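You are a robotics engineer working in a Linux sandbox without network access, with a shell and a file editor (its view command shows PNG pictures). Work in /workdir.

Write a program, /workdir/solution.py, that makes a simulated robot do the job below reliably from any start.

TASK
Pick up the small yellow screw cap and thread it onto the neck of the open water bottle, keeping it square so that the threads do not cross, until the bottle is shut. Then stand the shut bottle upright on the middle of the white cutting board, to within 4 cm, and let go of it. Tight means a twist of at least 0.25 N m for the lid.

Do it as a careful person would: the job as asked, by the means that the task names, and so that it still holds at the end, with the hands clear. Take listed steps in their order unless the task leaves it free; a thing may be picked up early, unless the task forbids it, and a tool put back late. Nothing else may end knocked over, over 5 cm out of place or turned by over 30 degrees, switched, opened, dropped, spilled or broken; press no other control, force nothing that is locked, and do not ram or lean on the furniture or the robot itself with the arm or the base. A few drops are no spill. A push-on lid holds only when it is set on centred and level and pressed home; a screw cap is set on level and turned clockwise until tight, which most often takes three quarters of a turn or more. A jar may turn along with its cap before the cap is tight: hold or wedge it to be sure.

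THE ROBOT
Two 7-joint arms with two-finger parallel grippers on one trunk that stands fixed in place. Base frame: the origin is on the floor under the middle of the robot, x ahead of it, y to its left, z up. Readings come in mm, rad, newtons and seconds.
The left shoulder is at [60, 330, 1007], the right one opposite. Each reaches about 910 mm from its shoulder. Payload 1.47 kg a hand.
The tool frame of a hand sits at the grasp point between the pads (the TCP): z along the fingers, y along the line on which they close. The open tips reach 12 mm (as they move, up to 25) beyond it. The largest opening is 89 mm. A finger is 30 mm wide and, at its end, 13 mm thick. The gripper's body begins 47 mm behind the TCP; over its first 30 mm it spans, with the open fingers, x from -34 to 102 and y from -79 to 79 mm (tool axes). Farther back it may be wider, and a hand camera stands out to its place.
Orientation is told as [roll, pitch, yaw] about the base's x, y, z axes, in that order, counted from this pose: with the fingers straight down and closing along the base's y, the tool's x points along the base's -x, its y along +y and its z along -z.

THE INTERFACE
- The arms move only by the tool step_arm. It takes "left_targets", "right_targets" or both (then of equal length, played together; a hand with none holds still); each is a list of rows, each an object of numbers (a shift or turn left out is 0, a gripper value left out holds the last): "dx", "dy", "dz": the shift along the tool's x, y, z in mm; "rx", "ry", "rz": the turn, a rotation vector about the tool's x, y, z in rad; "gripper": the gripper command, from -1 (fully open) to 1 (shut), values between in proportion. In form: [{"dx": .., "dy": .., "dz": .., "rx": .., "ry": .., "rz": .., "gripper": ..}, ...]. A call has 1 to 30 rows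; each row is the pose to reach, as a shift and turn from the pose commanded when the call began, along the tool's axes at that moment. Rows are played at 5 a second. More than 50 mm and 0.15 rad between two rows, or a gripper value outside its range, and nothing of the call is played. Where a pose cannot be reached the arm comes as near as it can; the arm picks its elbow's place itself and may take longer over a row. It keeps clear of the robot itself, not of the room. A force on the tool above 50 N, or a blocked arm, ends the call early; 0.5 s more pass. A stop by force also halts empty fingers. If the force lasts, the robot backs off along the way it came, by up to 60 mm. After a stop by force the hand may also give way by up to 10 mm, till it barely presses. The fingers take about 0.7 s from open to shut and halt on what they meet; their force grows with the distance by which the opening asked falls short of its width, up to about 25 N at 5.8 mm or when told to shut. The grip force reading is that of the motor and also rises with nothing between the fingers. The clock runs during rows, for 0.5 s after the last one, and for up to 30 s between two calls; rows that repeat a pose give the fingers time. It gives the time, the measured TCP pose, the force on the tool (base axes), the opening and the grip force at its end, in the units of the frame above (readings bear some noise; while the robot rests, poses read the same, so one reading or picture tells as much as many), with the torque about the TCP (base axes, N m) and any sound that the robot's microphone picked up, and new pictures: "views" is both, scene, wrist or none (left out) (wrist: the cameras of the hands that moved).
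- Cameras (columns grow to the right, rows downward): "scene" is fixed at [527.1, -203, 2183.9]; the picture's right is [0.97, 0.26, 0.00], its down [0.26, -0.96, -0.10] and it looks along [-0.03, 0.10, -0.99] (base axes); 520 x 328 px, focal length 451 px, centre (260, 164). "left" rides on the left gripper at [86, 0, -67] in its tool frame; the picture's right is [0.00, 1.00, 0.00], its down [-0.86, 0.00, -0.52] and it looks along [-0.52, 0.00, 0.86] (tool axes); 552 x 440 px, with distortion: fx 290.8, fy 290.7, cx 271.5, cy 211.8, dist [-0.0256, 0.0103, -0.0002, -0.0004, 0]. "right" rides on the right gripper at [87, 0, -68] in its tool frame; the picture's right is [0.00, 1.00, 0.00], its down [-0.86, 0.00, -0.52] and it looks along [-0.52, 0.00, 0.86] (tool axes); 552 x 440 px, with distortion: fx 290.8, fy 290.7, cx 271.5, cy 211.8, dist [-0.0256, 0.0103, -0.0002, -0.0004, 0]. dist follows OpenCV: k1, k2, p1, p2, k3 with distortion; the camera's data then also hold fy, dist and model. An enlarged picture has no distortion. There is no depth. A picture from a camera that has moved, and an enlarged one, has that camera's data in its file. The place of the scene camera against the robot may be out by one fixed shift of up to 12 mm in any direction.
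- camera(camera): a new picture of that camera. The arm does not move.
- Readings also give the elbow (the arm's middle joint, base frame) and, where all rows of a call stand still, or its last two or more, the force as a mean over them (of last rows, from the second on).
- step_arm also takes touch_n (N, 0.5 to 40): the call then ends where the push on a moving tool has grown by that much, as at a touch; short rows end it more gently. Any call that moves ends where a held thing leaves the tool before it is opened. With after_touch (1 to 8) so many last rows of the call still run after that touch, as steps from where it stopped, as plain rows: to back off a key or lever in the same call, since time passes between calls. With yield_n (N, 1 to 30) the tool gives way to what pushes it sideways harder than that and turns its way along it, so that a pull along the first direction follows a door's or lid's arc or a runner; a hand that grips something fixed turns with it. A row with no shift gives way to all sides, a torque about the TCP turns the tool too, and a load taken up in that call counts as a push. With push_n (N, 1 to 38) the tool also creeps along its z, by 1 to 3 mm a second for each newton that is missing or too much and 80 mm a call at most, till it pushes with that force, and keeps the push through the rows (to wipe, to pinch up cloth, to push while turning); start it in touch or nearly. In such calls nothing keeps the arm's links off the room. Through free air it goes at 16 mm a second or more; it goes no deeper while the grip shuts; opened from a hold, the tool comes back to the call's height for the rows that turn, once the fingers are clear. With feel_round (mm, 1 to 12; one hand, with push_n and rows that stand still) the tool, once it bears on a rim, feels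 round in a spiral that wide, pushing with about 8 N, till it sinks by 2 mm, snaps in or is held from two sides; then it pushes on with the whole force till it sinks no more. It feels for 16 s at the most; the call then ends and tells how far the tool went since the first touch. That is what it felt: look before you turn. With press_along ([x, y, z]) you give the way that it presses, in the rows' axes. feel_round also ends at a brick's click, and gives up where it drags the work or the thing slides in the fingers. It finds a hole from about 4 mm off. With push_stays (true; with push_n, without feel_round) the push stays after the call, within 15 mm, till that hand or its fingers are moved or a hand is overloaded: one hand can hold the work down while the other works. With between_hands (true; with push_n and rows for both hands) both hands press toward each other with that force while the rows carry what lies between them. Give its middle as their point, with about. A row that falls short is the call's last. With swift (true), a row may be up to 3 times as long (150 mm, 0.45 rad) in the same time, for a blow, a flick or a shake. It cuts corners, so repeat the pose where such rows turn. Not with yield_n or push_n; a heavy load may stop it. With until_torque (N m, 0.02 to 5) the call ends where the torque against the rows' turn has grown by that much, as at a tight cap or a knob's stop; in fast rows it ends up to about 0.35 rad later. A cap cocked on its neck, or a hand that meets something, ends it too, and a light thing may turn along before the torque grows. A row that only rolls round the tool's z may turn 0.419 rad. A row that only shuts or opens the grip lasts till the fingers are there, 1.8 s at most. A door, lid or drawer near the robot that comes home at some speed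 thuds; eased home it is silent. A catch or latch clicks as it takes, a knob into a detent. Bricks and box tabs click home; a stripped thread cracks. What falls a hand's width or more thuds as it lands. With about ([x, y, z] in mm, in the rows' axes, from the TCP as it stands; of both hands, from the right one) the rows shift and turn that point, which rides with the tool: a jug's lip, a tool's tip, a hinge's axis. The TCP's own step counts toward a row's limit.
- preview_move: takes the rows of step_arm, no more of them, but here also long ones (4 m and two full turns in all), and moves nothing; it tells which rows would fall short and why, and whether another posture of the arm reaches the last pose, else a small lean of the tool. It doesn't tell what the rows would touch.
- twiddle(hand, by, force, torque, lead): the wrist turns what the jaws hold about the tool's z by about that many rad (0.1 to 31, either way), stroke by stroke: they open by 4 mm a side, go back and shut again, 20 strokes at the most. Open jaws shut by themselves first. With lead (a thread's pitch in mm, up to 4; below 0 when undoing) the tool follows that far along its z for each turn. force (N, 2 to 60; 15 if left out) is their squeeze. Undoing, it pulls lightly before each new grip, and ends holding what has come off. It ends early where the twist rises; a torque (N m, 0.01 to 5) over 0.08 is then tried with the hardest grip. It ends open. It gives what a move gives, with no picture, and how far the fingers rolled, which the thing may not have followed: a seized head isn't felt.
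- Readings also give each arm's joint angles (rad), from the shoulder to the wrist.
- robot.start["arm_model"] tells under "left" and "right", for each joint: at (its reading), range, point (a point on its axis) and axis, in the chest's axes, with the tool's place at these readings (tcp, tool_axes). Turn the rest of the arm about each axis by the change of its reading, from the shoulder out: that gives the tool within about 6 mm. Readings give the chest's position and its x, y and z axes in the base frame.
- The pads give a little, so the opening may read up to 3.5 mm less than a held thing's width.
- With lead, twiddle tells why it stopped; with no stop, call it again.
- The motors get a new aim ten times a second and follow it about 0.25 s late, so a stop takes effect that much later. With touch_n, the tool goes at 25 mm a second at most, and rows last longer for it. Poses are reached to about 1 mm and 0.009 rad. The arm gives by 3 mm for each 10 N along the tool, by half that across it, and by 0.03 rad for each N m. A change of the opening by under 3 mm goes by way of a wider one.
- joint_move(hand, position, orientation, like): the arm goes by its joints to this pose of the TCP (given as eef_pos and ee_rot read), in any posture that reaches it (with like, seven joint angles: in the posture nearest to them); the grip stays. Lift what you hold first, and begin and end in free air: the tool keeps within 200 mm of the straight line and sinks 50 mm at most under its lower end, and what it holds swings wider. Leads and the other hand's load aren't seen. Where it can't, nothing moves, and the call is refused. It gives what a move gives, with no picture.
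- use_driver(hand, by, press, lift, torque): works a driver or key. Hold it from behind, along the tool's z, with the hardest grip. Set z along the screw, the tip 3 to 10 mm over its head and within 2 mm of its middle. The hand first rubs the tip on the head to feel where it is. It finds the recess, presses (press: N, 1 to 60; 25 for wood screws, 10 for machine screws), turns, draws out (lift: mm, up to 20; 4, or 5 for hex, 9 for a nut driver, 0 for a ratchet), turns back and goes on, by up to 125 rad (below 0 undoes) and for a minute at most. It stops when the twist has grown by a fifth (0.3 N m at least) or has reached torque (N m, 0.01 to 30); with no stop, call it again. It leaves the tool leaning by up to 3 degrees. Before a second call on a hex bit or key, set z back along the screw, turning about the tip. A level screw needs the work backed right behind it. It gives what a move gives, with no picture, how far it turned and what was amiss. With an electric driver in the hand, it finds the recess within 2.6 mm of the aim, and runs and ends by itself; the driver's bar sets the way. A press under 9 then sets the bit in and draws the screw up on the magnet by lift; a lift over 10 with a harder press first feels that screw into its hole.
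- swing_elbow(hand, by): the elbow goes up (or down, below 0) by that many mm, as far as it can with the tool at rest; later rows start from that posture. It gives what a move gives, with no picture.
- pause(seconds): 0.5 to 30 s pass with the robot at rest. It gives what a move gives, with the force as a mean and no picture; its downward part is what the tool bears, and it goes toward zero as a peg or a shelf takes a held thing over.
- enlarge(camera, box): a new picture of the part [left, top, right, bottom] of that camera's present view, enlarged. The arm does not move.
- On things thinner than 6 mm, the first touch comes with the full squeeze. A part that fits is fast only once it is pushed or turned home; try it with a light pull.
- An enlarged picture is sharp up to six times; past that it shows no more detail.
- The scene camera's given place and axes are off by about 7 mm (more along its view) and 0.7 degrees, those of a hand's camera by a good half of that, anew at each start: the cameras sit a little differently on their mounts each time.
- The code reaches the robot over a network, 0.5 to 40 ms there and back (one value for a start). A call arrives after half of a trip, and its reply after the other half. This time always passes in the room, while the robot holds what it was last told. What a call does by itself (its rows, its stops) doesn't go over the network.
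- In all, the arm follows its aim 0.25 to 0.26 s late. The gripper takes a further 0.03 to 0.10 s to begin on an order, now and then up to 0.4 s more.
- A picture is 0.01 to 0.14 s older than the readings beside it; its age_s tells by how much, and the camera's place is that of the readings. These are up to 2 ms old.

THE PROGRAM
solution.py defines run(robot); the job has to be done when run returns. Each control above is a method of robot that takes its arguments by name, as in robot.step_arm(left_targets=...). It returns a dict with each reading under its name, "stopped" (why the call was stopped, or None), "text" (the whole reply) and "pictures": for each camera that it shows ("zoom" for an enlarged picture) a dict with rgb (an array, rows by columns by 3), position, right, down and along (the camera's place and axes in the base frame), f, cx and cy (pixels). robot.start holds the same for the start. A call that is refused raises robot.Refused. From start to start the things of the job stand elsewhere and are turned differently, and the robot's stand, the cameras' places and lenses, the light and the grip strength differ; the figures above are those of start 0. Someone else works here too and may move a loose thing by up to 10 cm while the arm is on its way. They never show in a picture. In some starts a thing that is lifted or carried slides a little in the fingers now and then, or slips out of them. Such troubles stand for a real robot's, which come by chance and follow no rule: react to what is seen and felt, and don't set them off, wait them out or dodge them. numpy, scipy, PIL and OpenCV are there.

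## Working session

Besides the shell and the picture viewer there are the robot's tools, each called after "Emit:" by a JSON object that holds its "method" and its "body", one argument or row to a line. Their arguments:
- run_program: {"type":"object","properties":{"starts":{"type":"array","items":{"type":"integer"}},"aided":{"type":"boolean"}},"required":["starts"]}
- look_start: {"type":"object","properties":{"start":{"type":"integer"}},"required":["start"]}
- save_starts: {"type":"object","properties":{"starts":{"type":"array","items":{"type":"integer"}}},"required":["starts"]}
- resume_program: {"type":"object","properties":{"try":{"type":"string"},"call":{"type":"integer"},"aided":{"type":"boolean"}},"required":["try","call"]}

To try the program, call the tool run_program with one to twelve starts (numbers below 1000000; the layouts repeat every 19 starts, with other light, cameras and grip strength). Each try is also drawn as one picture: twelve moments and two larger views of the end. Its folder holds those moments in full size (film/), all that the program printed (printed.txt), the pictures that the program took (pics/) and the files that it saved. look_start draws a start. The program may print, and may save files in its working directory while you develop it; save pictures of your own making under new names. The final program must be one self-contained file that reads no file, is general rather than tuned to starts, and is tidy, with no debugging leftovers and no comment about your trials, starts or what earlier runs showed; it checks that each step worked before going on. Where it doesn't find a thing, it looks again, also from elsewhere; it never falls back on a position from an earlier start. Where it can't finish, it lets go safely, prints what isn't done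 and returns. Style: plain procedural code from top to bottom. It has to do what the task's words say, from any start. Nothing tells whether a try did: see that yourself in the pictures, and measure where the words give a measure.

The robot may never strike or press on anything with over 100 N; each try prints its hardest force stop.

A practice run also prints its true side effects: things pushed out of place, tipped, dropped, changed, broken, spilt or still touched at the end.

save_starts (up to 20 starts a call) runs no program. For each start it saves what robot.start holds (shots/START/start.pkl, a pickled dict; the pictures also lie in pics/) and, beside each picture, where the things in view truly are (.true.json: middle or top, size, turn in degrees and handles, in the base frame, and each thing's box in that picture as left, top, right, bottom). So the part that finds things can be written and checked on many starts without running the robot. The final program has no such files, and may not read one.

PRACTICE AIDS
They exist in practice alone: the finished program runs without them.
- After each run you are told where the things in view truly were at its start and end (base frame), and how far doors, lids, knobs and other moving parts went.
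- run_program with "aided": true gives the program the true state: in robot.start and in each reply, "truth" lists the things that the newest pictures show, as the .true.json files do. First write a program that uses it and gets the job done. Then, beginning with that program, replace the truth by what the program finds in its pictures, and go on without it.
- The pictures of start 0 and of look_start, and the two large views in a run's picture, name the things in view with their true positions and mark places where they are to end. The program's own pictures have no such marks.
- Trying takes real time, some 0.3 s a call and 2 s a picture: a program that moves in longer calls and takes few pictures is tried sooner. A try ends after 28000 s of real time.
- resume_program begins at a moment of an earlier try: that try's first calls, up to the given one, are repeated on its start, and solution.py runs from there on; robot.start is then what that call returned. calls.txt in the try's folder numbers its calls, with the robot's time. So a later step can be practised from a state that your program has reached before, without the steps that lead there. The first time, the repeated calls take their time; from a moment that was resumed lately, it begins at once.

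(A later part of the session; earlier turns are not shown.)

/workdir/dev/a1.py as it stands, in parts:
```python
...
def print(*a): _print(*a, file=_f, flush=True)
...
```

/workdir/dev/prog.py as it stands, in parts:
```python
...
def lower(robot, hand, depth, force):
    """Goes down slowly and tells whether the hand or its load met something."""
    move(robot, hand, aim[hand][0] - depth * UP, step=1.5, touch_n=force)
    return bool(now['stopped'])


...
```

View /workdir/dev/z407.png

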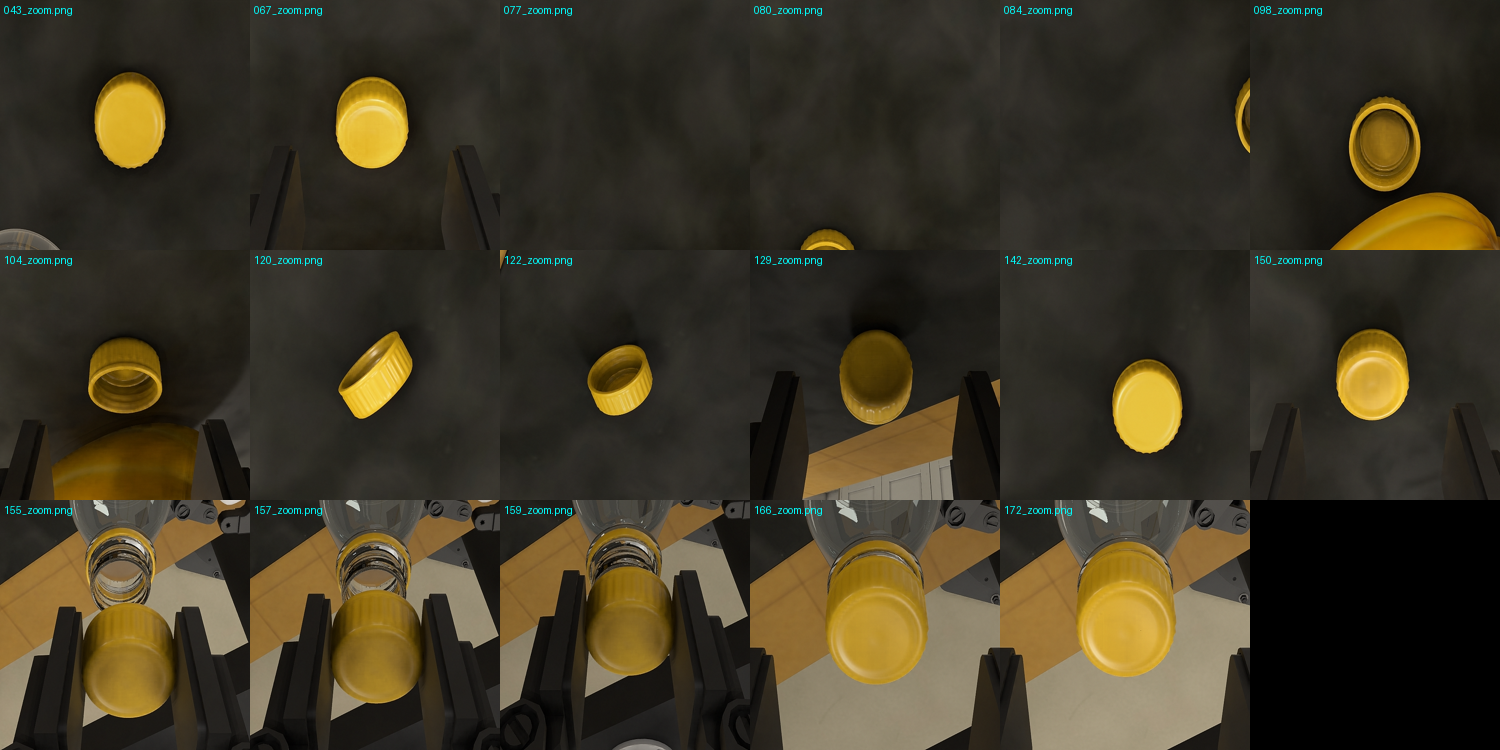

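Emit:
{"method": "run_program", "body": {
  "starts": [412,413,414,415,416,417,418,5019,77123,250007,613344,908171]
}}

```text
start 412: the program ran to its end; ended at 230 s after 92 calls; force stops 0; side effects: none; picture: runs/044_start412/film.png
truly, at the start (base frame, mm): water bottle middle [406.0, -221.0, 846.0], turned -112.0 degrees; board top [630.0, -250.0, 752.0], turned -90.0 degrees
truly, at the end (base frame, mm): water bottle middle [628.0, -248.0, 858.0], turned -120.0 degrees; board top [630.0, -250.0, 752.0], turned -90.0 degrees; lid middle [628.0, -249.0, 962.0], turned 153.0 degrees; part-peeled melon middle [734.0, 155.0, 794.0], turned 157.0 degrees; data lead plug middle [656.0, 345.0, 745.0], turned -179.0 degrees; power lead plug middle [673.0, 368.0, 745.0], turned 157.0 degrees; red lead middle [635.0, 380.0, 745.0]; lead sleeve middle [595.0, 383.0, 745.0], turned -177.0 degrees; tool rest middle [741.0, -29.0, 761.0], turned -179.0 degrees; plastic board middle [630.0, -250.0, 746.0], turned -90.0 degrees
The bottle is shut and stands on the middle of the board.

start 413: the program ran to its end; ended at 193 s after 83 calls; force stops 0; side effects: none; picture: runs/044_start413/film.png
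truly, at the start (base frame, mm): water bottle middle [479.0, 107.0, 848.0], turned 103.0 degrees; board top [691.0, -157.0, 751.0], turned 2.0 degrees
truly, at the end (base frame, mm): water bottle middle [692.0, -155.0, 857.0], turned 86.0 degrees; board top [691.0, -157.0, 751.0], turned 2.0 degrees; part-peeled melon middle [784.0, 255.0, 794.0], turned 157.0 degrees; lid middle [692.0, -155.0, 961.0], turned 19.0 degrees; tool rest middle [791.0, 71.0, 761.0], turned -179.0 degrees; data lead plug middle [706.0, 445.0, 745.0], turned -179.0 degrees
The bottle is shut and stands on the middle of the board.

start 414: the program ran to its end; ended at 221 s after 91 calls; force stops 0; side effects: none; picture: runs/044_start414/film.png
truly, at the start (base frame, mm): water bottle middle [444.0, 114.0, 848.0], turned 35.0 degrees; board top [612.0, -278.0, 751.0], turned -4.0 degrees; lid middle [550.0, 100.0, 748.0], turned 180.0 degrees; lead sleeve middle [545.0, 383.0, 745.0], turned -177.0 degrees; part-peeled melon middle [684.0, 155.0, 794.0], turned 157.0 degrees; data lead plug middle [606.0, 345.0, 745.0], turned -179.0 degrees; red lead middle [585.0, 380.0, 745.0]; power lead plug middle [623.0, 368.0, 745.0], turned 157.0 degrees; data lead middle [536.0, 481.0, 744.0]
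truly, at the end (base frame, mm): water bottle middle [611.0, -270.0, 857.0], turned 27.0 degrees; board top [612.0, -278.0, 751.0], turned -4.0 degrees; lid middle [611.0, -270.0, 961.0], turned 158.0 degrees; part-peeled melon middle [684.0, 155.0, 794.0], turned 157.0 degrees; data lead plug middle [606.0, 345.0, 745.0], turned -179.0 degrees; tool rest middle [691.0, -29.0, 761.0], turned -179.0 degrees; power lead plug middle [623.0, 368.0, 745.0], turned 157.0 degrees; red lead middle [585.0, 380.0, 745.0]; lead sleeve middle [545.0, 383.0, 745.0], turned -177.0 degrees; plastic board middle [612.0, -278.0, 745.0], turned -4.0 degrees
The bottle is shut and stands on the middle of the board.

start 415: the program ran to its end; ended at 221 s after 92 calls; force stops 0; side effects: none; picture: runs/044_start415/film.png
truly, at the start (base frame, mm): water bottle middle [440.0, 260.0, 848.0], turned -64.0 degrees; board top [647.0, -211.0, 751.0], turned 163.0 degrees
truly, at the end (base frame, mm): water bottle middle [647.0, -212.0, 857.0], turned -81.0 degrees; board top [647.0, -211.0, 751.0], turned 163.0 degrees; lid middle [647.0, -212.0, 961.0], turned 25.0 degrees; part-peeled melon middle [734.0, 205.0, 794.0], turned 157.0 degrees; tool rest middle [741.0, 21.0, 761.0], turned -179.0 degrees; data lead plug middle [656.0, 395.0, 745.0], turned -179.0 degrees; power lead plug middle [673.0, 418.0, 745.0], turned 157.0 degrees; red lead middle [635.0, 430.0, 745.0]; lead sleeve middle [595.0, 433.0, 745.0], turned -177.0 degrees
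The bottle is shut and stands on the middle of the board.

start 416: the program ran to its end; ended at 237 s after 103 calls; force stops 0; side effects: none; picture: runs/044_start416/film.png
truly, at the start (base frame, mm): water bottle middle [502.0, 221.0, 848.0], turned 108.0 degrees; board top [705.0, -207.0, 751.0], turned -180.0 degrees
truly, at the end (base frame, mm): water bottle middle [709.0, -191.0, 857.0], turned 84.0 degrees; part-peeled melon middle [734.0, 205.0, 794.0], turned 157.0 degrees; lid middle [709.0, -191.0, 961.0], turned 13.0 degrees; tool rest middle [741.0, 22.0, 761.0], turned -179.0 degrees; data lead plug middle [656.0, 395.0, 745.0], turned -179.0 degrees; power lead plug middle [673.0, 418.0, 745.0], turned 157.0 degrees; red lead middle [635.0, 430.0, 745.0]; lead sleeve middle [595.0, 433.0, 745.0], turned -177.0 degrees
The bottle is shut and stands on the middle of the board.

start 417: the program ran to its end; ended at 215 s after 96 calls; force stops 0; side effects: none; picture: runs/044_start417/film.png
truly, at the start (base frame, mm): water bottle middle [479.0, 137.0, 848.0], turned 66.0 degrees; board top [630.0, -200.0, 752.0], turned -90.0 degrees; lid middle [600.0, 150.0, 748.0], turned -180.0 degrees
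truly, at the end (base frame, mm): water bottle middle [632.0, -200.0, 858.0], turned 56.0 degrees; board top [630.0, -200.0, 752.0], turned -90.0 degrees; lid middle [632.0, -200.0, 962.0], turned 30.0 degrees; part-peeled melon middle [734.0, 205.0, 794.0], turned 157.0 degrees; tool rest middle [741.0, 22.0, 761.0], turned -179.0 degrees; data lead plug middle [656.0, 395.0, 745.0], turned -179.0 degrees; power lead plug middle [673.0, 418.0, 745.0], turned 157.0 degrees; red lead middle [635.0, 430.0, 745.0]; lead sleeve middle [595.0, 433.0, 745.0], turned -177.0 degrees
The bottle is shut and stands on the middle of the board.

start 418: the program ran to its end; ended at 225 s after 91 calls; force stops 0; side effects: none; picture: runs/044_start418/film.png
truly, at the start (base frame, mm): water bottle middle [432.0, -178.0, 846.0], turned 11.0 degrees; board top [741.0, -221.0, 751.0], turned -5.0 degrees; lid middle [650.0, 100.0, 748.0], turned 180.0 degrees
truly, at the end (base frame, mm): water bottle middle [740.0, -219.0, 857.0], turned -12.0 degrees; part-peeled melon middle [784.0, 155.0, 794.0], turned 157.0 degrees; lid middle [740.0, -219.0, 961.0], turned 136.0 degrees; data lead plug middle [706.0, 345.0, 745.0], turned -179.0 degrees; lead sleeve middle [645.0, 383.0, 745.0], turned -177.0 degrees; red lead middle [685.0, 380.0, 745.0]; power lead plug middle [723.0, 368.0, 745.0], turned 157.0 degrees; tool rest middle [791.0, -29.0, 761.0], turned -179.0 degrees
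The bottle is shut and stands on the middle of the board.

start 5019: the program ran to its end; ended at 228 s after 92 calls; force stops 0; side effects: none; picture: runs/044_start5019/film.png
truly, at the start (base frame, mm): water bottle middle [446.0, -193.0, 846.0], turned -164.0 degrees; board top [630.0, -250.0, 752.0], turned -90.0 degrees; lid middle [600.0, 100.0, 748.0], turned 180.0 degrees; plastic board middle [630.0, -250.0, 746.0], turned -90.0 degrees
truly, at the end (base frame, mm): water bottle middle [628.0, -257.0, 858.0], turned -175.0 degrees; board top [630.0, -250.0, 752.0], turned -90.0 degrees; lid middle [628.0, -257.0, 962.0], turned 155.0 degrees; part-peeled melon middle [734.0, 155.0, 794.0], turned 157.0 degrees; data lead plug middle [656.0, 345.0, 745.0], turned -179.0 degrees; power lead plug middle [673.0, 368.0, 745.0], turned 157.0 degrees; red lead middle [635.0, 380.0, 745.0]; tool rest middle [741.0, -29.0, 761.0], turned -179.0 degrees; lead sleeve middle [595.0, 383.0, 745.0], turned -177.0 degrees; plastic board middle [630.0, -250.0, 746.0], turned -90.0 degrees
The bottle is shut and stands on the middle of the board.

start 77123: the program ran to its end; ended at 232 s after 94 calls; force stops 0; side effects: none; picture: runs/044_start77123/film.png
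truly, at the start (base frame, mm): water bottle middle [468.0, 145.0, 848.0], turned -97.0 degrees; board top [734.0, -250.0, 751.0], turned 165.0 degrees
truly, at the end (base frame, mm): water bottle middle [729.0, -245.0, 857.0], turned -124.0 degrees; board top [734.0, -250.0, 751.0], turned 165.0 degrees; part-peeled melon middle [684.0, 155.0, 794.0], turned 157.0 degrees; lid middle [729.0, -245.0, 961.0], turned 134.0 degrees; data lead plug middle [606.0, 345.0, 745.0], turned -179.0 degrees; tool rest middle [691.0, -29.0, 761.0], turned -179.0 degrees; power lead plug middle [623.0, 368.0, 745.0], turned 157.0 degrees; red lead middle [585.0, 380.0, 745.0]; lead sleeve middle [545.0, 383.0, 745.0], turned -177.0 degrees
The bottle is shut and stands on the middle of the board.

start 250007: the program ran to its end; ended at 217 s after 93 calls; force stops 0; side effects: none; picture: runs/044_start250007/film.png
truly, at the start (base frame, mm): water bottle middle [498.0, 76.0, 848.0], turned 150.0 degrees; board top [689.0, -255.0, 751.0], turned -179.0 degrees
truly, at the end (base frame, mm): water bottle middle [692.0, -257.0, 857.0], turned 131.0 degrees; lid middle [692.0, -257.0, 961.0], turned 143.0 degrees; part-peeled melon middle [734.0, 155.0, 794.0], turned 157.0 degrees; data lead plug middle [656.0, 345.0, 745.0], turned -179.0 degrees; power lead plug middle [673.0, 368.0, 745.0], turned 157.0 degrees; red lead middle [635.0, 380.0, 745.0]; lead sleeve middle [595.0, 383.0, 745.0], turned -177.0 degrees; tool rest middle [741.0, -29.0, 761.0], turned -179.0 degrees
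The bottle is shut and stands on the middle of the board.

start 613344: the program ran to its end; ended at 237 s after 96 calls; force stops 0; side effects: none; picture: runs/044_start613344/film.png
truly, at the start (base frame, mm): water bottle middle [498.0, 76.0, 848.0], turned 150.0 degrees; board top [689.0, -255.0, 751.0], turned -179.0 degrees; lid middle [600.0, 100.0, 748.0], turned 180.0 degrees
truly, at the end (base frame, mm): water bottle middle [686.0, -253.0, 857.0], turned 128.0 degrees; lid middle [686.0, -253.0, 961.0], turned 17.0 degrees; part-peeled melon middle [734.0, 155.0, 794.0], turned 157.0 degrees; data lead plug middle [656.0, 345.0, 745.0], turned -179.0 degrees; power lead plug middle [673.0, 368.0, 745.0], turned 157.0 degrees; red lead middle [635.0, 380.0, 745.0]; lead sleeve middle [595.0, 383.0, 745.0], turned -177.0 degrees; tool rest middle [741.0, -29.0, 761.0], turned -179.0 degrees
The bottle is shut and stands on the middle of the board.

start 908171: the program ran to its end; ended at 220 s after 93 calls; force stops 0; side effects: none; picture: runs/044_start908171/film.png
truly, at the start (base frame, mm): water bottle middle [426.0, -59.0, 846.0], turned -15.0 degrees; board top [630.0, -200.0, 752.0], turned -90.0 degrees; lid middle [600.0, 150.0, 748.0], turned 180.0 degrees
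truly, at the end (base frame, mm): water bottle middle [624.0, -201.0, 858.0], turned -25.0 degrees; board top [630.0, -200.0, 752.0], turned -90.0 degrees; lid middle [624.0, -201.0, 962.0], turned 149.0 degrees; part-peeled melon middle [734.0, 205.0, 794.0], turned 157.0 degrees; tool rest middle [741.0, 21.0, 761.0], turned -179.0 degrees; data lead plug middle [656.0, 395.0, 745.0], turned -179.0 degrees; power lead plug middle [673.0, 418.0, 745.0], turned 157.0 degrees; red lead middle [635.0, 430.0, 745.0]; lead sleeve middle [595.0, 433.0, 745.0], turned -177.0 degrees
The bottle is shut and stands on the middle of the board.
```

```bash
cd /workdir/runs; python - <<'EOF'
import glob,re
for d in sorted(glob.glob('04[34]_*')):
    C=[l.split() for l in open(d+'/calls.txt') if l.strip()]
    t=[0]+[float(c[1]) for c in C]; n=[c[3] for c in C]
    E=[i for i,x in enumerate(n) if x=='enlarge']; tw=n.index('twiddle')
    def seg(a,b): return ' '.join('%.1f'%(t[i+1]-t[i]) if n[i]=='step_arm' else n[i][0].upper() for i in range(a,b))
    end=next(i for i in range(tw,len(n)) if n[i]=='camera')
    print(d[4:],'|',E[8]+1,':',seg(E[8],E[9]+1),'|',tw+1,'tw%.0f:'%(t[tw+1]-t[tw]),seg(tw+1,end+1),'| enl',len(E),'cam',n.count('camera'))
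EOF
```

```text
start400 | 36 : E 4.3 1.6 3.1 1.3 1.6 1.7 1.8 1.5 5.9 3.9 1.5 0.9 1.6 5.0 4.4 0.9 6.6 3.0 E | 72 tw26: 1.1 1.8 E 4.1 1.8 13.2 3.9 1.6 0.9 1.5 1.0 1.5 2.1 2.9 1.0 2.3 C | enl 15 cam 9
start401 | 36 : E 14.9 2.3 8.3 4.3 4.1 1.8 1.5 0.9 1.5 5.7 0.9 6.6 2.9 E | 67 tw26: 1.1 1.9 E 4.4 2.4 12.0 4.3 4.1 1.5 0.9 1.7 0.9 1.7 2.2 2.9 0.9 2.3 C | enl 15 cam 9
start402 | 34 : E 10.0 1.6 8.9 4.1 1.5 0.9 1.5 5.2 4.3 0.9 6.6 2.9 E | 65 tw26: 1.1 1.7 E 4.3 1.8 11.7 3.9 1.5 1.0 1.5 0.9 1.5 2.1 2.9 0.9 2.4 C | enl 15 cam 9
start403 | 36 : E 4.3 1.6 9.4 3.8 1.6 1.0 1.7 4.8 0.9 6.6 2.9 E | 65 tw26: 1.1 1.8 E 4.1 1.7 11.6 3.9 1.5 1.0 1.7 1.0 1.7 2.2 2.9 1.0 2.3 C | enl 15 cam 9
start404 | 34 : E 7.7 1.6 4.9 3.8 1.2 1.5 1.0 1.5 4.3 3.5 0.9 6.6 3.0 E | 68 tw27: 1.2 1.9 E 4.4 1.8 11.8 4.5 1.6 0.9 1.7 1.0 1.7 2.1 3.0 0.9 2.5 C | enl 15 cam 9
start405 | 34 : E 8.6 1.6 6.5 3.7 1.1 1.5 0.9 1.7 4.4 0.9 6.5 3.0 E | 64 tw26: 1.1 1.7 E 4.0 1.8 12.6 4.3 1.6 0.9 1.5 0.9 1.9 2.1 2.9 1.0 2.3 C | enl 15 cam 9
start406 | 34 : E 2.9 0.9 6.6 2.9 E | 56 tw26: 1.1 1.7 E 3.5 1.8 14.4 3.5 1.7 0.9 1.6 0.9 1.7 2.3 2.9 1.0 2.3 C | enl 15 cam 9
start407 | 34 : E 4.4 2.3 2.4 1.7 1.6 1.5 4.3 3.7 1.3 1.5 0.9 1.5 4.7 3.9 0.9 6.6 2.8 E | 137 tw26: 1.1 1.7 E 3.6 1.8 13.5 3.5 1.5 0.9 1.7 1.0 1.7 2.1 2.9 0.9 2.3 C | enl 25 cam 12
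start408 | 34 : E 4.1 2.3 1.9 1.9 1.6 1.5 6.8 3.3 1.5 1.0 1.7 3.7 1.0 6.6 3.0 E | 67 tw26: 1.2 1.7 E 3.9 1.8 10.9 4.2 1.6 0.9 1.5 1.0 1.7 2.2 2.9 1.0 2.3 C | enl 15 cam 9
start409 | 34 : E 4.7 1.5 4.1 3.7 1.2 1.7 0.9 1.7 4.8 3.9 0.9 6.6 2.9 E | 65 tw26: 1.1 1.7 E 4.0 1.8 11.1 4.4 1.5 0.9 1.7 0.9 1.8 2.1 2.9 0.9 2.3 C | enl 15 cam 9
start410 | 36 : E 4.3 1.6 2.3 1.3 1.5 1.7 1.7 1.6 4.7 3.7 1.5 0.9 1.5 4.3 0.9 6.6 2.9 E | 71 tw26: 1.1 1.7 E 4.1 1.8 11.0 3.3 1.5 1.0 1.7 0.9 1.8 2.1 2.9 0.9 2.3 C | enl 15 cam 9
start411 | 34 : E 4.1 1.6 9.0 3.7 1.4 1.6 0.9 1.7 5.5 0.9 6.6 2.9 E | 67 tw26: 1.1 1.7 E 4.1 1.7 11.0 3.8 1.5 0.9 1.6 0.9 2.1 2.3 3.0 0.9 2.3 C | enl 15 cam 9
start250007 | 34 : E 5.8 1.6 4.2 3.8 1.2 1.6 0.9 1.6 2.0 J 3.3 1.0 6.6 3.0 E | 66 tw27: 1.2 1.7 E 4.5 1.8 12.6 4.4 1.6 0.9 1.6 0.9 1.6 2.1 3.0 1.0 2.3 C | enl 15 cam 9
start412 | 34 : E 10.1 1.6 11.0 4.0 1.0 1.7 1.0 1.5 5.1 4.4 0.9 6.6 3.0 E | 65 tw26: 1.2 1.7 E 4.0 1.8 12.6 4.5 1.5 1.0 1.5 1.0 1.5 2.1 3.0 0.9 2.4 C | enl 15 cam 9
start413 | 34 : E 2.8 0.9 6.6 3.0 E | 56 tw26: 1.2 1.7 E 3.5 1.8 14.3 4.4 1.5 0.9 1.8 0.9 1.7 2.2 2.9 0.9 2.3 C | enl 15 cam 9
start414 | 34 : E 16.8 1.6 5.5 3.7 1.3 1.5 0.9 1.7 4.3 0.9 6.6 2.9 E | 64 tw26: 1.2 1.7 E 4.2 1.7 12.8 4.4 1.5 1.0 1.5 0.9 1.7 2.1 2.9 0.9 2.3 C | enl 15 cam 9
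start415 | 34 : E 2.7 J 4.7 2.0 10.4 2.0 1.6 1.4 1.5 4.7 1.7 6.6 2.9 E | 65 tw26: 1.1 1.7 E 4.0 1.7 11.7 4.4 1.5 0.9 1.7 0.9 1.7 2.1 3.0 0.9 2.3 C | enl 15 cam 9
start416 | 36 : E 4.3 2.1 1.5 1.7 1.6 1.5 5.8 2.8 1.5 1.2 1.6 1.5 3.3 3.7 1.1 1.6 0.9 1.7 5.6 1.0 6.6 2.9 E | 76 tw27: 1.1 1.9 E 4.1 1.8 12.5 4.4 1.5 0.9 2.1 0.9 1.7 2.3 2.9 1.0 2.3 C | enl 15 cam 9
start417 | 34 : E 4.7 1.6 4.9 3.8 1.1 1.5 0.9 1.8 3.5 2.9 0.9 6.6 2.9 E | 69 tw26: 1.2 1.7 E 4.1 1.8 11.3 4.2 1.6 0.9 1.7 1.0 1.7 2.1 2.9 1.0 2.3 C | enl 17 cam 9
start418 | 34 : E 4.8 1.6 10.4 4.3 1.5 1.0 1.5 5.0 4.4 0.9 6.6 2.9 E | 64 tw26: 1.1 1.7 E 4.2 1.7 13.8 4.5 1.5 1.0 1.5 0.9 1.8 2.1 2.9 0.9 2.4 C | enl 15 cam 9
start5019 | 34 : E 10.5 1.6 9.0 3.9 1.1 1.5 0.9 1.6 5.2 4.4 0.9 6.6 3.0 E | 65 tw26: 1.1 1.9 E 4.3 1.8 11.9 4.2 1.5 1.0 1.5 0.9 1.8 2.1 2.9 1.0 2.3 C | enl 15 cam 9
start613344 | 34 : E 7.3 2.1 4.8 2.1 1.5 1.5 1.5 4.0 3.5 1.0 6.5 2.9 E | 68 tw26: 1.1 1.7 E 4.5 1.7 11.8 3.7 1.5 0.9 1.5 0.9 1.8 2.1 2.9 0.9 2.3 C | enl 15 cam 9
start77123 | 36 : E 15.6 2.4 7.9 4.3 4.1 1.6 1.5 1.0 1.5 4.2 0.9 6.6 3.0 E | 67 tw26: 1.2 1.7 E 4.4 1.8 12.5 4.5 1.6 0.9 1.5 0.9 1.8 2.1 2.9 1.0 2.3 C | enl 15 cam 9
start908171 | 34 : E 4.0 1.6 6.7 3.9 1.0 1.5 0.9 1.7 5.2 4.4 0.9 6.6 2.9 E | 66 tw26: 1.1 1.7 E 4.1 1.7 10.9 4.2 1.5 0.9 1.6 0.9 1.7 2.1 2.9 0.9 2.3 C | enl 15 cam 9
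```

View /workdir/runs/044_start416/film.png

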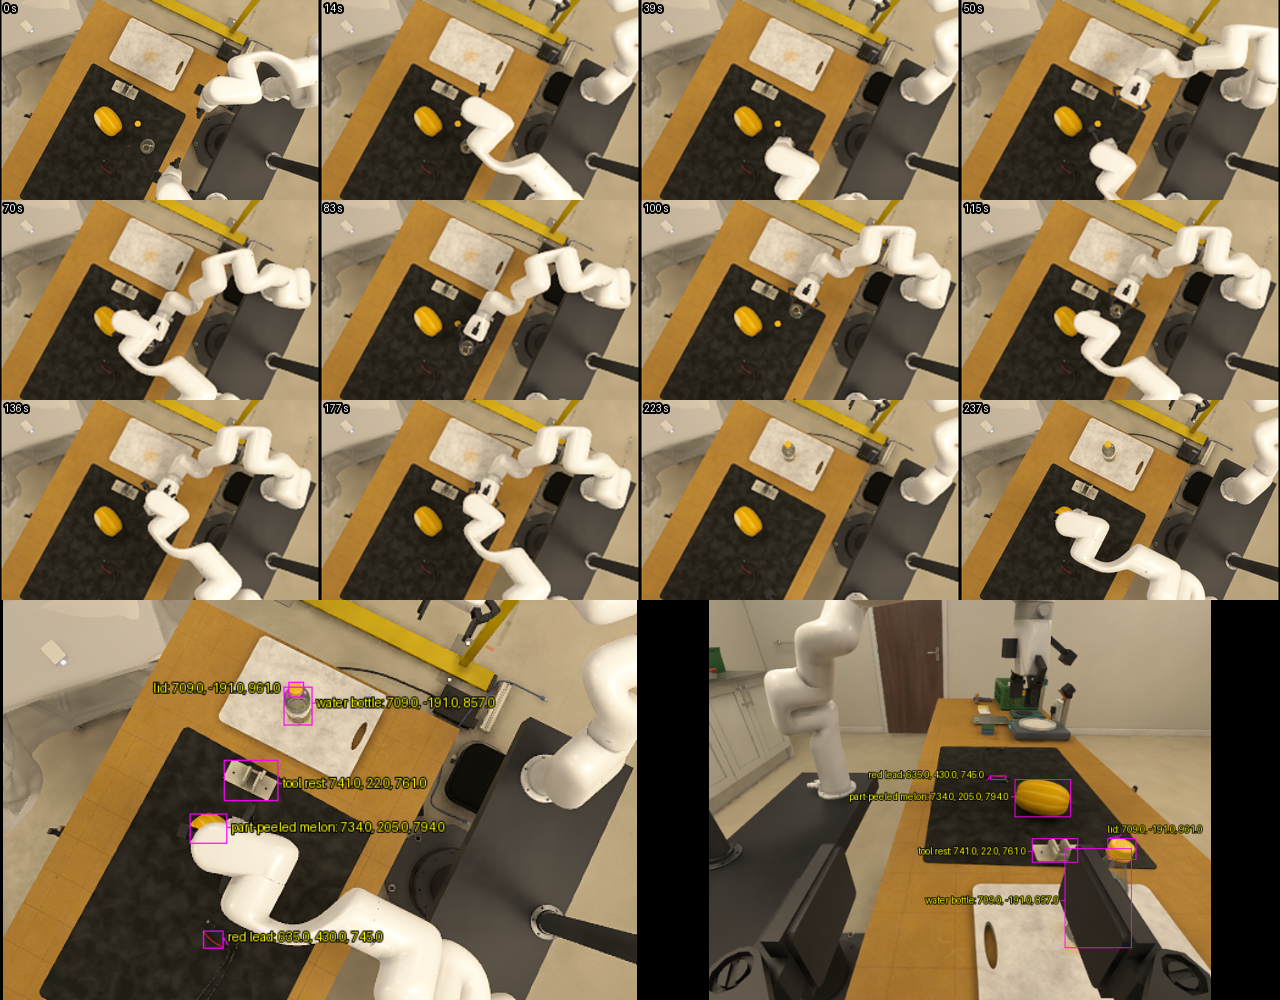

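```bash
cd /workdir; cmp solution.py dev/prog.py && cmp solution.py runs/044_start416/solution.py && md5sum solution.py; cat > solution.py <<'EOF'
def run(robot):
    s = robot.start
    print('stopped:', s.get('stopped'))
    print({k: s.get(k) for k in ('right_eef_pos', 'right_ft_force', 'right_gripper_width', 'left_eef_pos', 'left_gripper_width', 'fingers rolled')})
    print([l[:160] for l in s['text'].split('\n') if 'sound' in l.lower() or 'twist' in l.lower()])
EOF
```

```text
ddbfd465469681aafd668509c2cec145  solution.py
```

Emit:
{"method": "resume_program", "body": {
  "try": "043_start407",
  "call": 56
}}

```text
start 407: the program ran to its end; ended at 121 s after 0 calls; force stops 0; side effects: bottle is still touched; picture: runs/045_start407/film.png
truly, at the start (base frame, mm): water bottle middle [576.0, 149.0, 848.0], turned 8.0 degrees; board top [672.0, -171.0, 751.0], turned 166.0 degrees
truly, at the end (base frame, mm): water bottle middle [499.0, 105.0, 849.0], turned 15.0 degrees; board top [672.0, -171.0, 751.0], turned 166.0 degrees; lid middle [646.0, 201.0, 748.0], turned -176.0 degrees; part-peeled melon middle [784.0, 255.0, 794.0], turned 157.0 degrees; tool rest middle [791.0, 71.0, 761.0], turned -179.0 degrees; plastic board middle [672.0, -171.0, 745.0], turned 166.0 degrees; data lead plug middle [706.0, 445.0, 745.0], turned -179.0 degrees; power lead plug middle [723.0, 468.0, 745.0], turned 157.0 degrees; lead sleeve middle [645.0, 483.0, 745.0], turned -177.0 degrees; red lead middle [685.0, 480.0, 745.0]
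stopped: stopped in row 2 (left hand): the held thing left the tool; the commanded pose is now the measured one
{'right_eef_pos': [499.4, 99.7, 836.4], 'right_ft_force': [-0.3, -1.6, 0.5], 'right_gripper_width': 58.8, 'left_eef_pos': [649.4, 202.3, 1008.1], 'left_gripper_width': 0.1, 'fingers rolled': None}
[]
```

Emit:
{"method": "resume_program", "body": {
  "try": "043_start407",
  "call": 37
}}

```text
start 407: the program ran to its end; ended at 76 s after 0 calls; force stops 0; side effects: none; picture: runs/046_start407/film.png
truly, at the start (base frame, mm): water bottle middle [576.0, 149.0, 848.0], turned 8.0 degrees; board top [672.0, -171.0, 751.0], turned 166.0 degrees
truly, at the end (base frame, mm): water bottle middle [576.0, 154.0, 848.0], turned 12.0 degrees; board top [672.0, -171.0, 751.0], turned 166.0 degrees; lid middle [650.0, 200.0, 748.0], turned 180.0 degrees; part-peeled melon middle [784.0, 255.0, 794.0], turned 157.0 degrees; tool rest middle [791.0, 71.0, 761.0], turned -179.0 degrees; data lead plug middle [706.0, 445.0, 745.0], turned -179.0 degrees; plastic board middle [672.0, -171.0, 745.0], turned 166.0 degrees; lead sleeve middle [645.0, 483.0, 745.0], turned -177.0 degrees; red lead middle [685.0, 480.0, 745.0]; power lead plug middle [723.0, 468.0, 745.0], turned 157.0 degrees
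stopped: None
{'right_eef_pos': [575.2, 149.5, 864.9], 'right_ft_force': [0.4, 0.1, -0.5], 'right_gripper_width': 75.7, 'left_eef_pos': [399.4, 399.3, 1151.4], 'left_gripper_width': 88.8, 'fingers rolled': None}
[]
```

Emit:
{"method": "resume_program", "body": {
  "try": "043_start400",
  "call": 39
}}

```text
start 400: the program ran to its end; ended at 79 s after 0 calls; force stops 0; side effects: bottle is still touched; picture: runs/047_start400/film.png
truly, at the start (base frame, mm): water bottle middle [365.0, 97.0, 846.0], turned 60.0 degrees; board top [674.0, -243.0, 751.0], turned 0.0 degrees
truly, at the end (base frame, mm): water bottle middle [417.0, 79.0, 848.0], turned 59.0 degrees; board top [674.0, -243.0, 751.0], turned 0.0 degrees; lid middle [600.0, 150.0, 748.0], turned 180.0 degrees; tool rest middle [741.0, 21.0, 761.0], turned -179.0 degrees; part-peeled melon middle [734.0, 205.0, 794.0], turned 157.0 degrees; data lead plug middle [656.0, 395.0, 745.0], turned -179.0 degrees; lead sleeve middle [595.0, 433.0, 745.0], turned -177.0 degrees; plastic board middle [674.0, -243.0, 745.0], turned 0.0 degrees; red lead middle [635.0, 430.0, 745.0]; power lead plug middle [673.0, 418.0, 745.0], turned 157.0 degrees
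stopped: stopped in row 3 (right hand): the force on the tool changed by as much as was asked; the commanded pose now lies on the row's line, as far along as the tool got
{'right_eef_pos': [416.8, 79.4, 863.2], 'right_ft_force': [-0.1, 0.9, -0.9], 'right_gripper_width': 64.4, 'left_eef_pos': [402.5, 400.0, 1152.3], 'left_gripper_width': 88.5, 'fingers rolled': None}
[]
```

Emit:
{"method": "resume_program", "body": {
  "try": "044_start416",
  "call": 38
}}

```text
start 416: the program ran to its end; ended at 76 s after 0 calls; force stops 0; side effects: bottle is still touched; picture: runs/048_start416/film.png
truly, at the start (base frame, mm): water bottle middle [502.0, 221.0, 848.0], turned 108.0 degrees; board top [705.0, -207.0, 751.0], turned -180.0 degrees
truly, at the end (base frame, mm): water bottle middle [501.0, 229.0, 849.0], turned 105.0 degrees; board top [705.0, -207.0, 751.0], turned -180.0 degrees; lid middle [600.0, 150.0, 748.0], turned -180.0 degrees; part-peeled melon middle [734.0, 205.0, 794.0], turned 157.0 degrees; lead sleeve middle [595.0, 433.0, 745.0], turned -177.0 degrees; data lead plug middle [656.0, 395.0, 745.0], turned -179.0 degrees; red lead middle [635.0, 430.0, 745.0]; power lead plug middle [673.0, 418.0, 745.0], turned 157.0 degrees; tool rest middle [741.0, 22.0, 761.0], turned -179.0 degrees; data lead middle [586.0, 531.0, 744.0]; power lead middle [607.0, 570.0, 745.0]
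stopped: None
{'right_eef_pos': [501.4, 222.5, 864.0], 'right_ft_force': [-1.5, 1.6, 3.4], 'right_gripper_width': 59.7, 'left_eef_pos': [399.0, 401.8, 1148.9], 'left_gripper_width': 88.4, 'fingers rolled': None}
[]
```

Emit:
{"method": "resume_program", "body": {
  "try": "044_start416",
  "call": 76
}}

```text
start 416: the program ran to its end; ended at 157 s after 0 calls; force stops 0; side effects: bottle is still touched; picture: runs/049_start416/film.png
truly, at the start (base frame, mm): water bottle middle [502.0, 221.0, 848.0], turned 108.0 degrees; board top [705.0, -207.0, 751.0], turned -180.0 degrees
truly, at the end (base frame, mm): water bottle middle [553.0, -26.0, 848.0], turned 105.0 degrees; board top [705.0, -207.0, 751.0], turned -180.0 degrees; tool rest middle [741.0, 22.0, 761.0], turned -179.0 degrees; plastic board middle [705.0, -207.0, 745.0], turned -180.0 degrees; part-peeled melon middle [734.0, 205.0, 794.0], turned 157.0 degrees; data lead plug middle [656.0, 395.0, 745.0], turned -179.0 degrees; lead sleeve middle [595.0, 433.0, 745.0], turned -177.0 degrees; power lead plug middle [673.0, 418.0, 745.0], turned 157.0 degrees; red lead middle [635.0, 430.0, 745.0]
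stopped: the jaws are shut, and hold nothing
{'right_eef_pos': [553.5, -23.0, 829.2], 'right_ft_force': [0.0, 0.1, 4.1], 'right_gripper_width': 58.9, 'left_eef_pos': [539.3, 52.8, 968.0], 'left_gripper_width': 0.0, 'fingers rolled': 0.0}
[]
```

Emit:
{"method": "resume_program", "body": {
  "try": "044_start613344",
  "call": 37
}}

```text
start 613344: the program ran to its end; ended at 80 s after 0 calls; force stops 0; side effects: bottle is still touched; picture: runs/050_start613344/film.png
truly, at the start (base frame, mm): water bottle middle [498.0, 76.0, 848.0], turned 150.0 degrees; board top [689.0, -255.0, 751.0], turned -179.0 degrees; lid middle [600.0, 100.0, 748.0], turned 180.0 degrees
truly, at the end (base frame, mm): water bottle middle [538.0, -17.0, 858.0], turned 150.0 degrees; board top [689.0, -255.0, 751.0], turned -179.0 degrees; lid middle [600.0, 100.0, 748.0], turned 180.0 degrees; tool rest middle [741.0, -29.0, 761.0], turned -179.0 degrees; part-peeled melon middle [734.0, 155.0, 794.0], turned 157.0 degrees; plastic board middle [689.0, -255.0, 745.0], turned -179.0 degrees; data lead plug middle [656.0, 345.0, 745.0], turned -179.0 degrees; lead sleeve middle [595.0, 383.0, 745.0], turned -177.0 degrees; power lead plug middle [673.0, 368.0, 745.0], turned 157.0 degrees; red lead middle [635.0, 380.0, 745.0]
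stopped: None
{'right_eef_pos': [538.5, -19.3, 865.4], 'right_ft_force': [1.1, 1.2, -5.2], 'right_gripper_width': 60.8, 'left_eef_pos': [400.2, 397.9, 1151.1], 'left_gripper_width': 88.9, 'fingers rolled': None}
[]
```

```bash
cd /workdir; cp dev/prog.py solution.py; md5sum solution.py runs/043_start400/solution.py runs/044_start908171/solution.py; python -c "import solution; print(solution.run)"; rm -rf __pycache__; cat runs/04[34]_*/printed.txt | sort | uniq -c
```

```text
ddbfd465469681aafd668509c2cec145  solution.py
ddbfd465469681aafd668509c2cec145  runs/043_start400/solution.py
ddbfd465469681aafd668509c2cec145  runs/044_start908171/solution.py
<function run at 0x7f8ba75dbc40>
     24 The bottle is shut and stands on the middle of the board.
```

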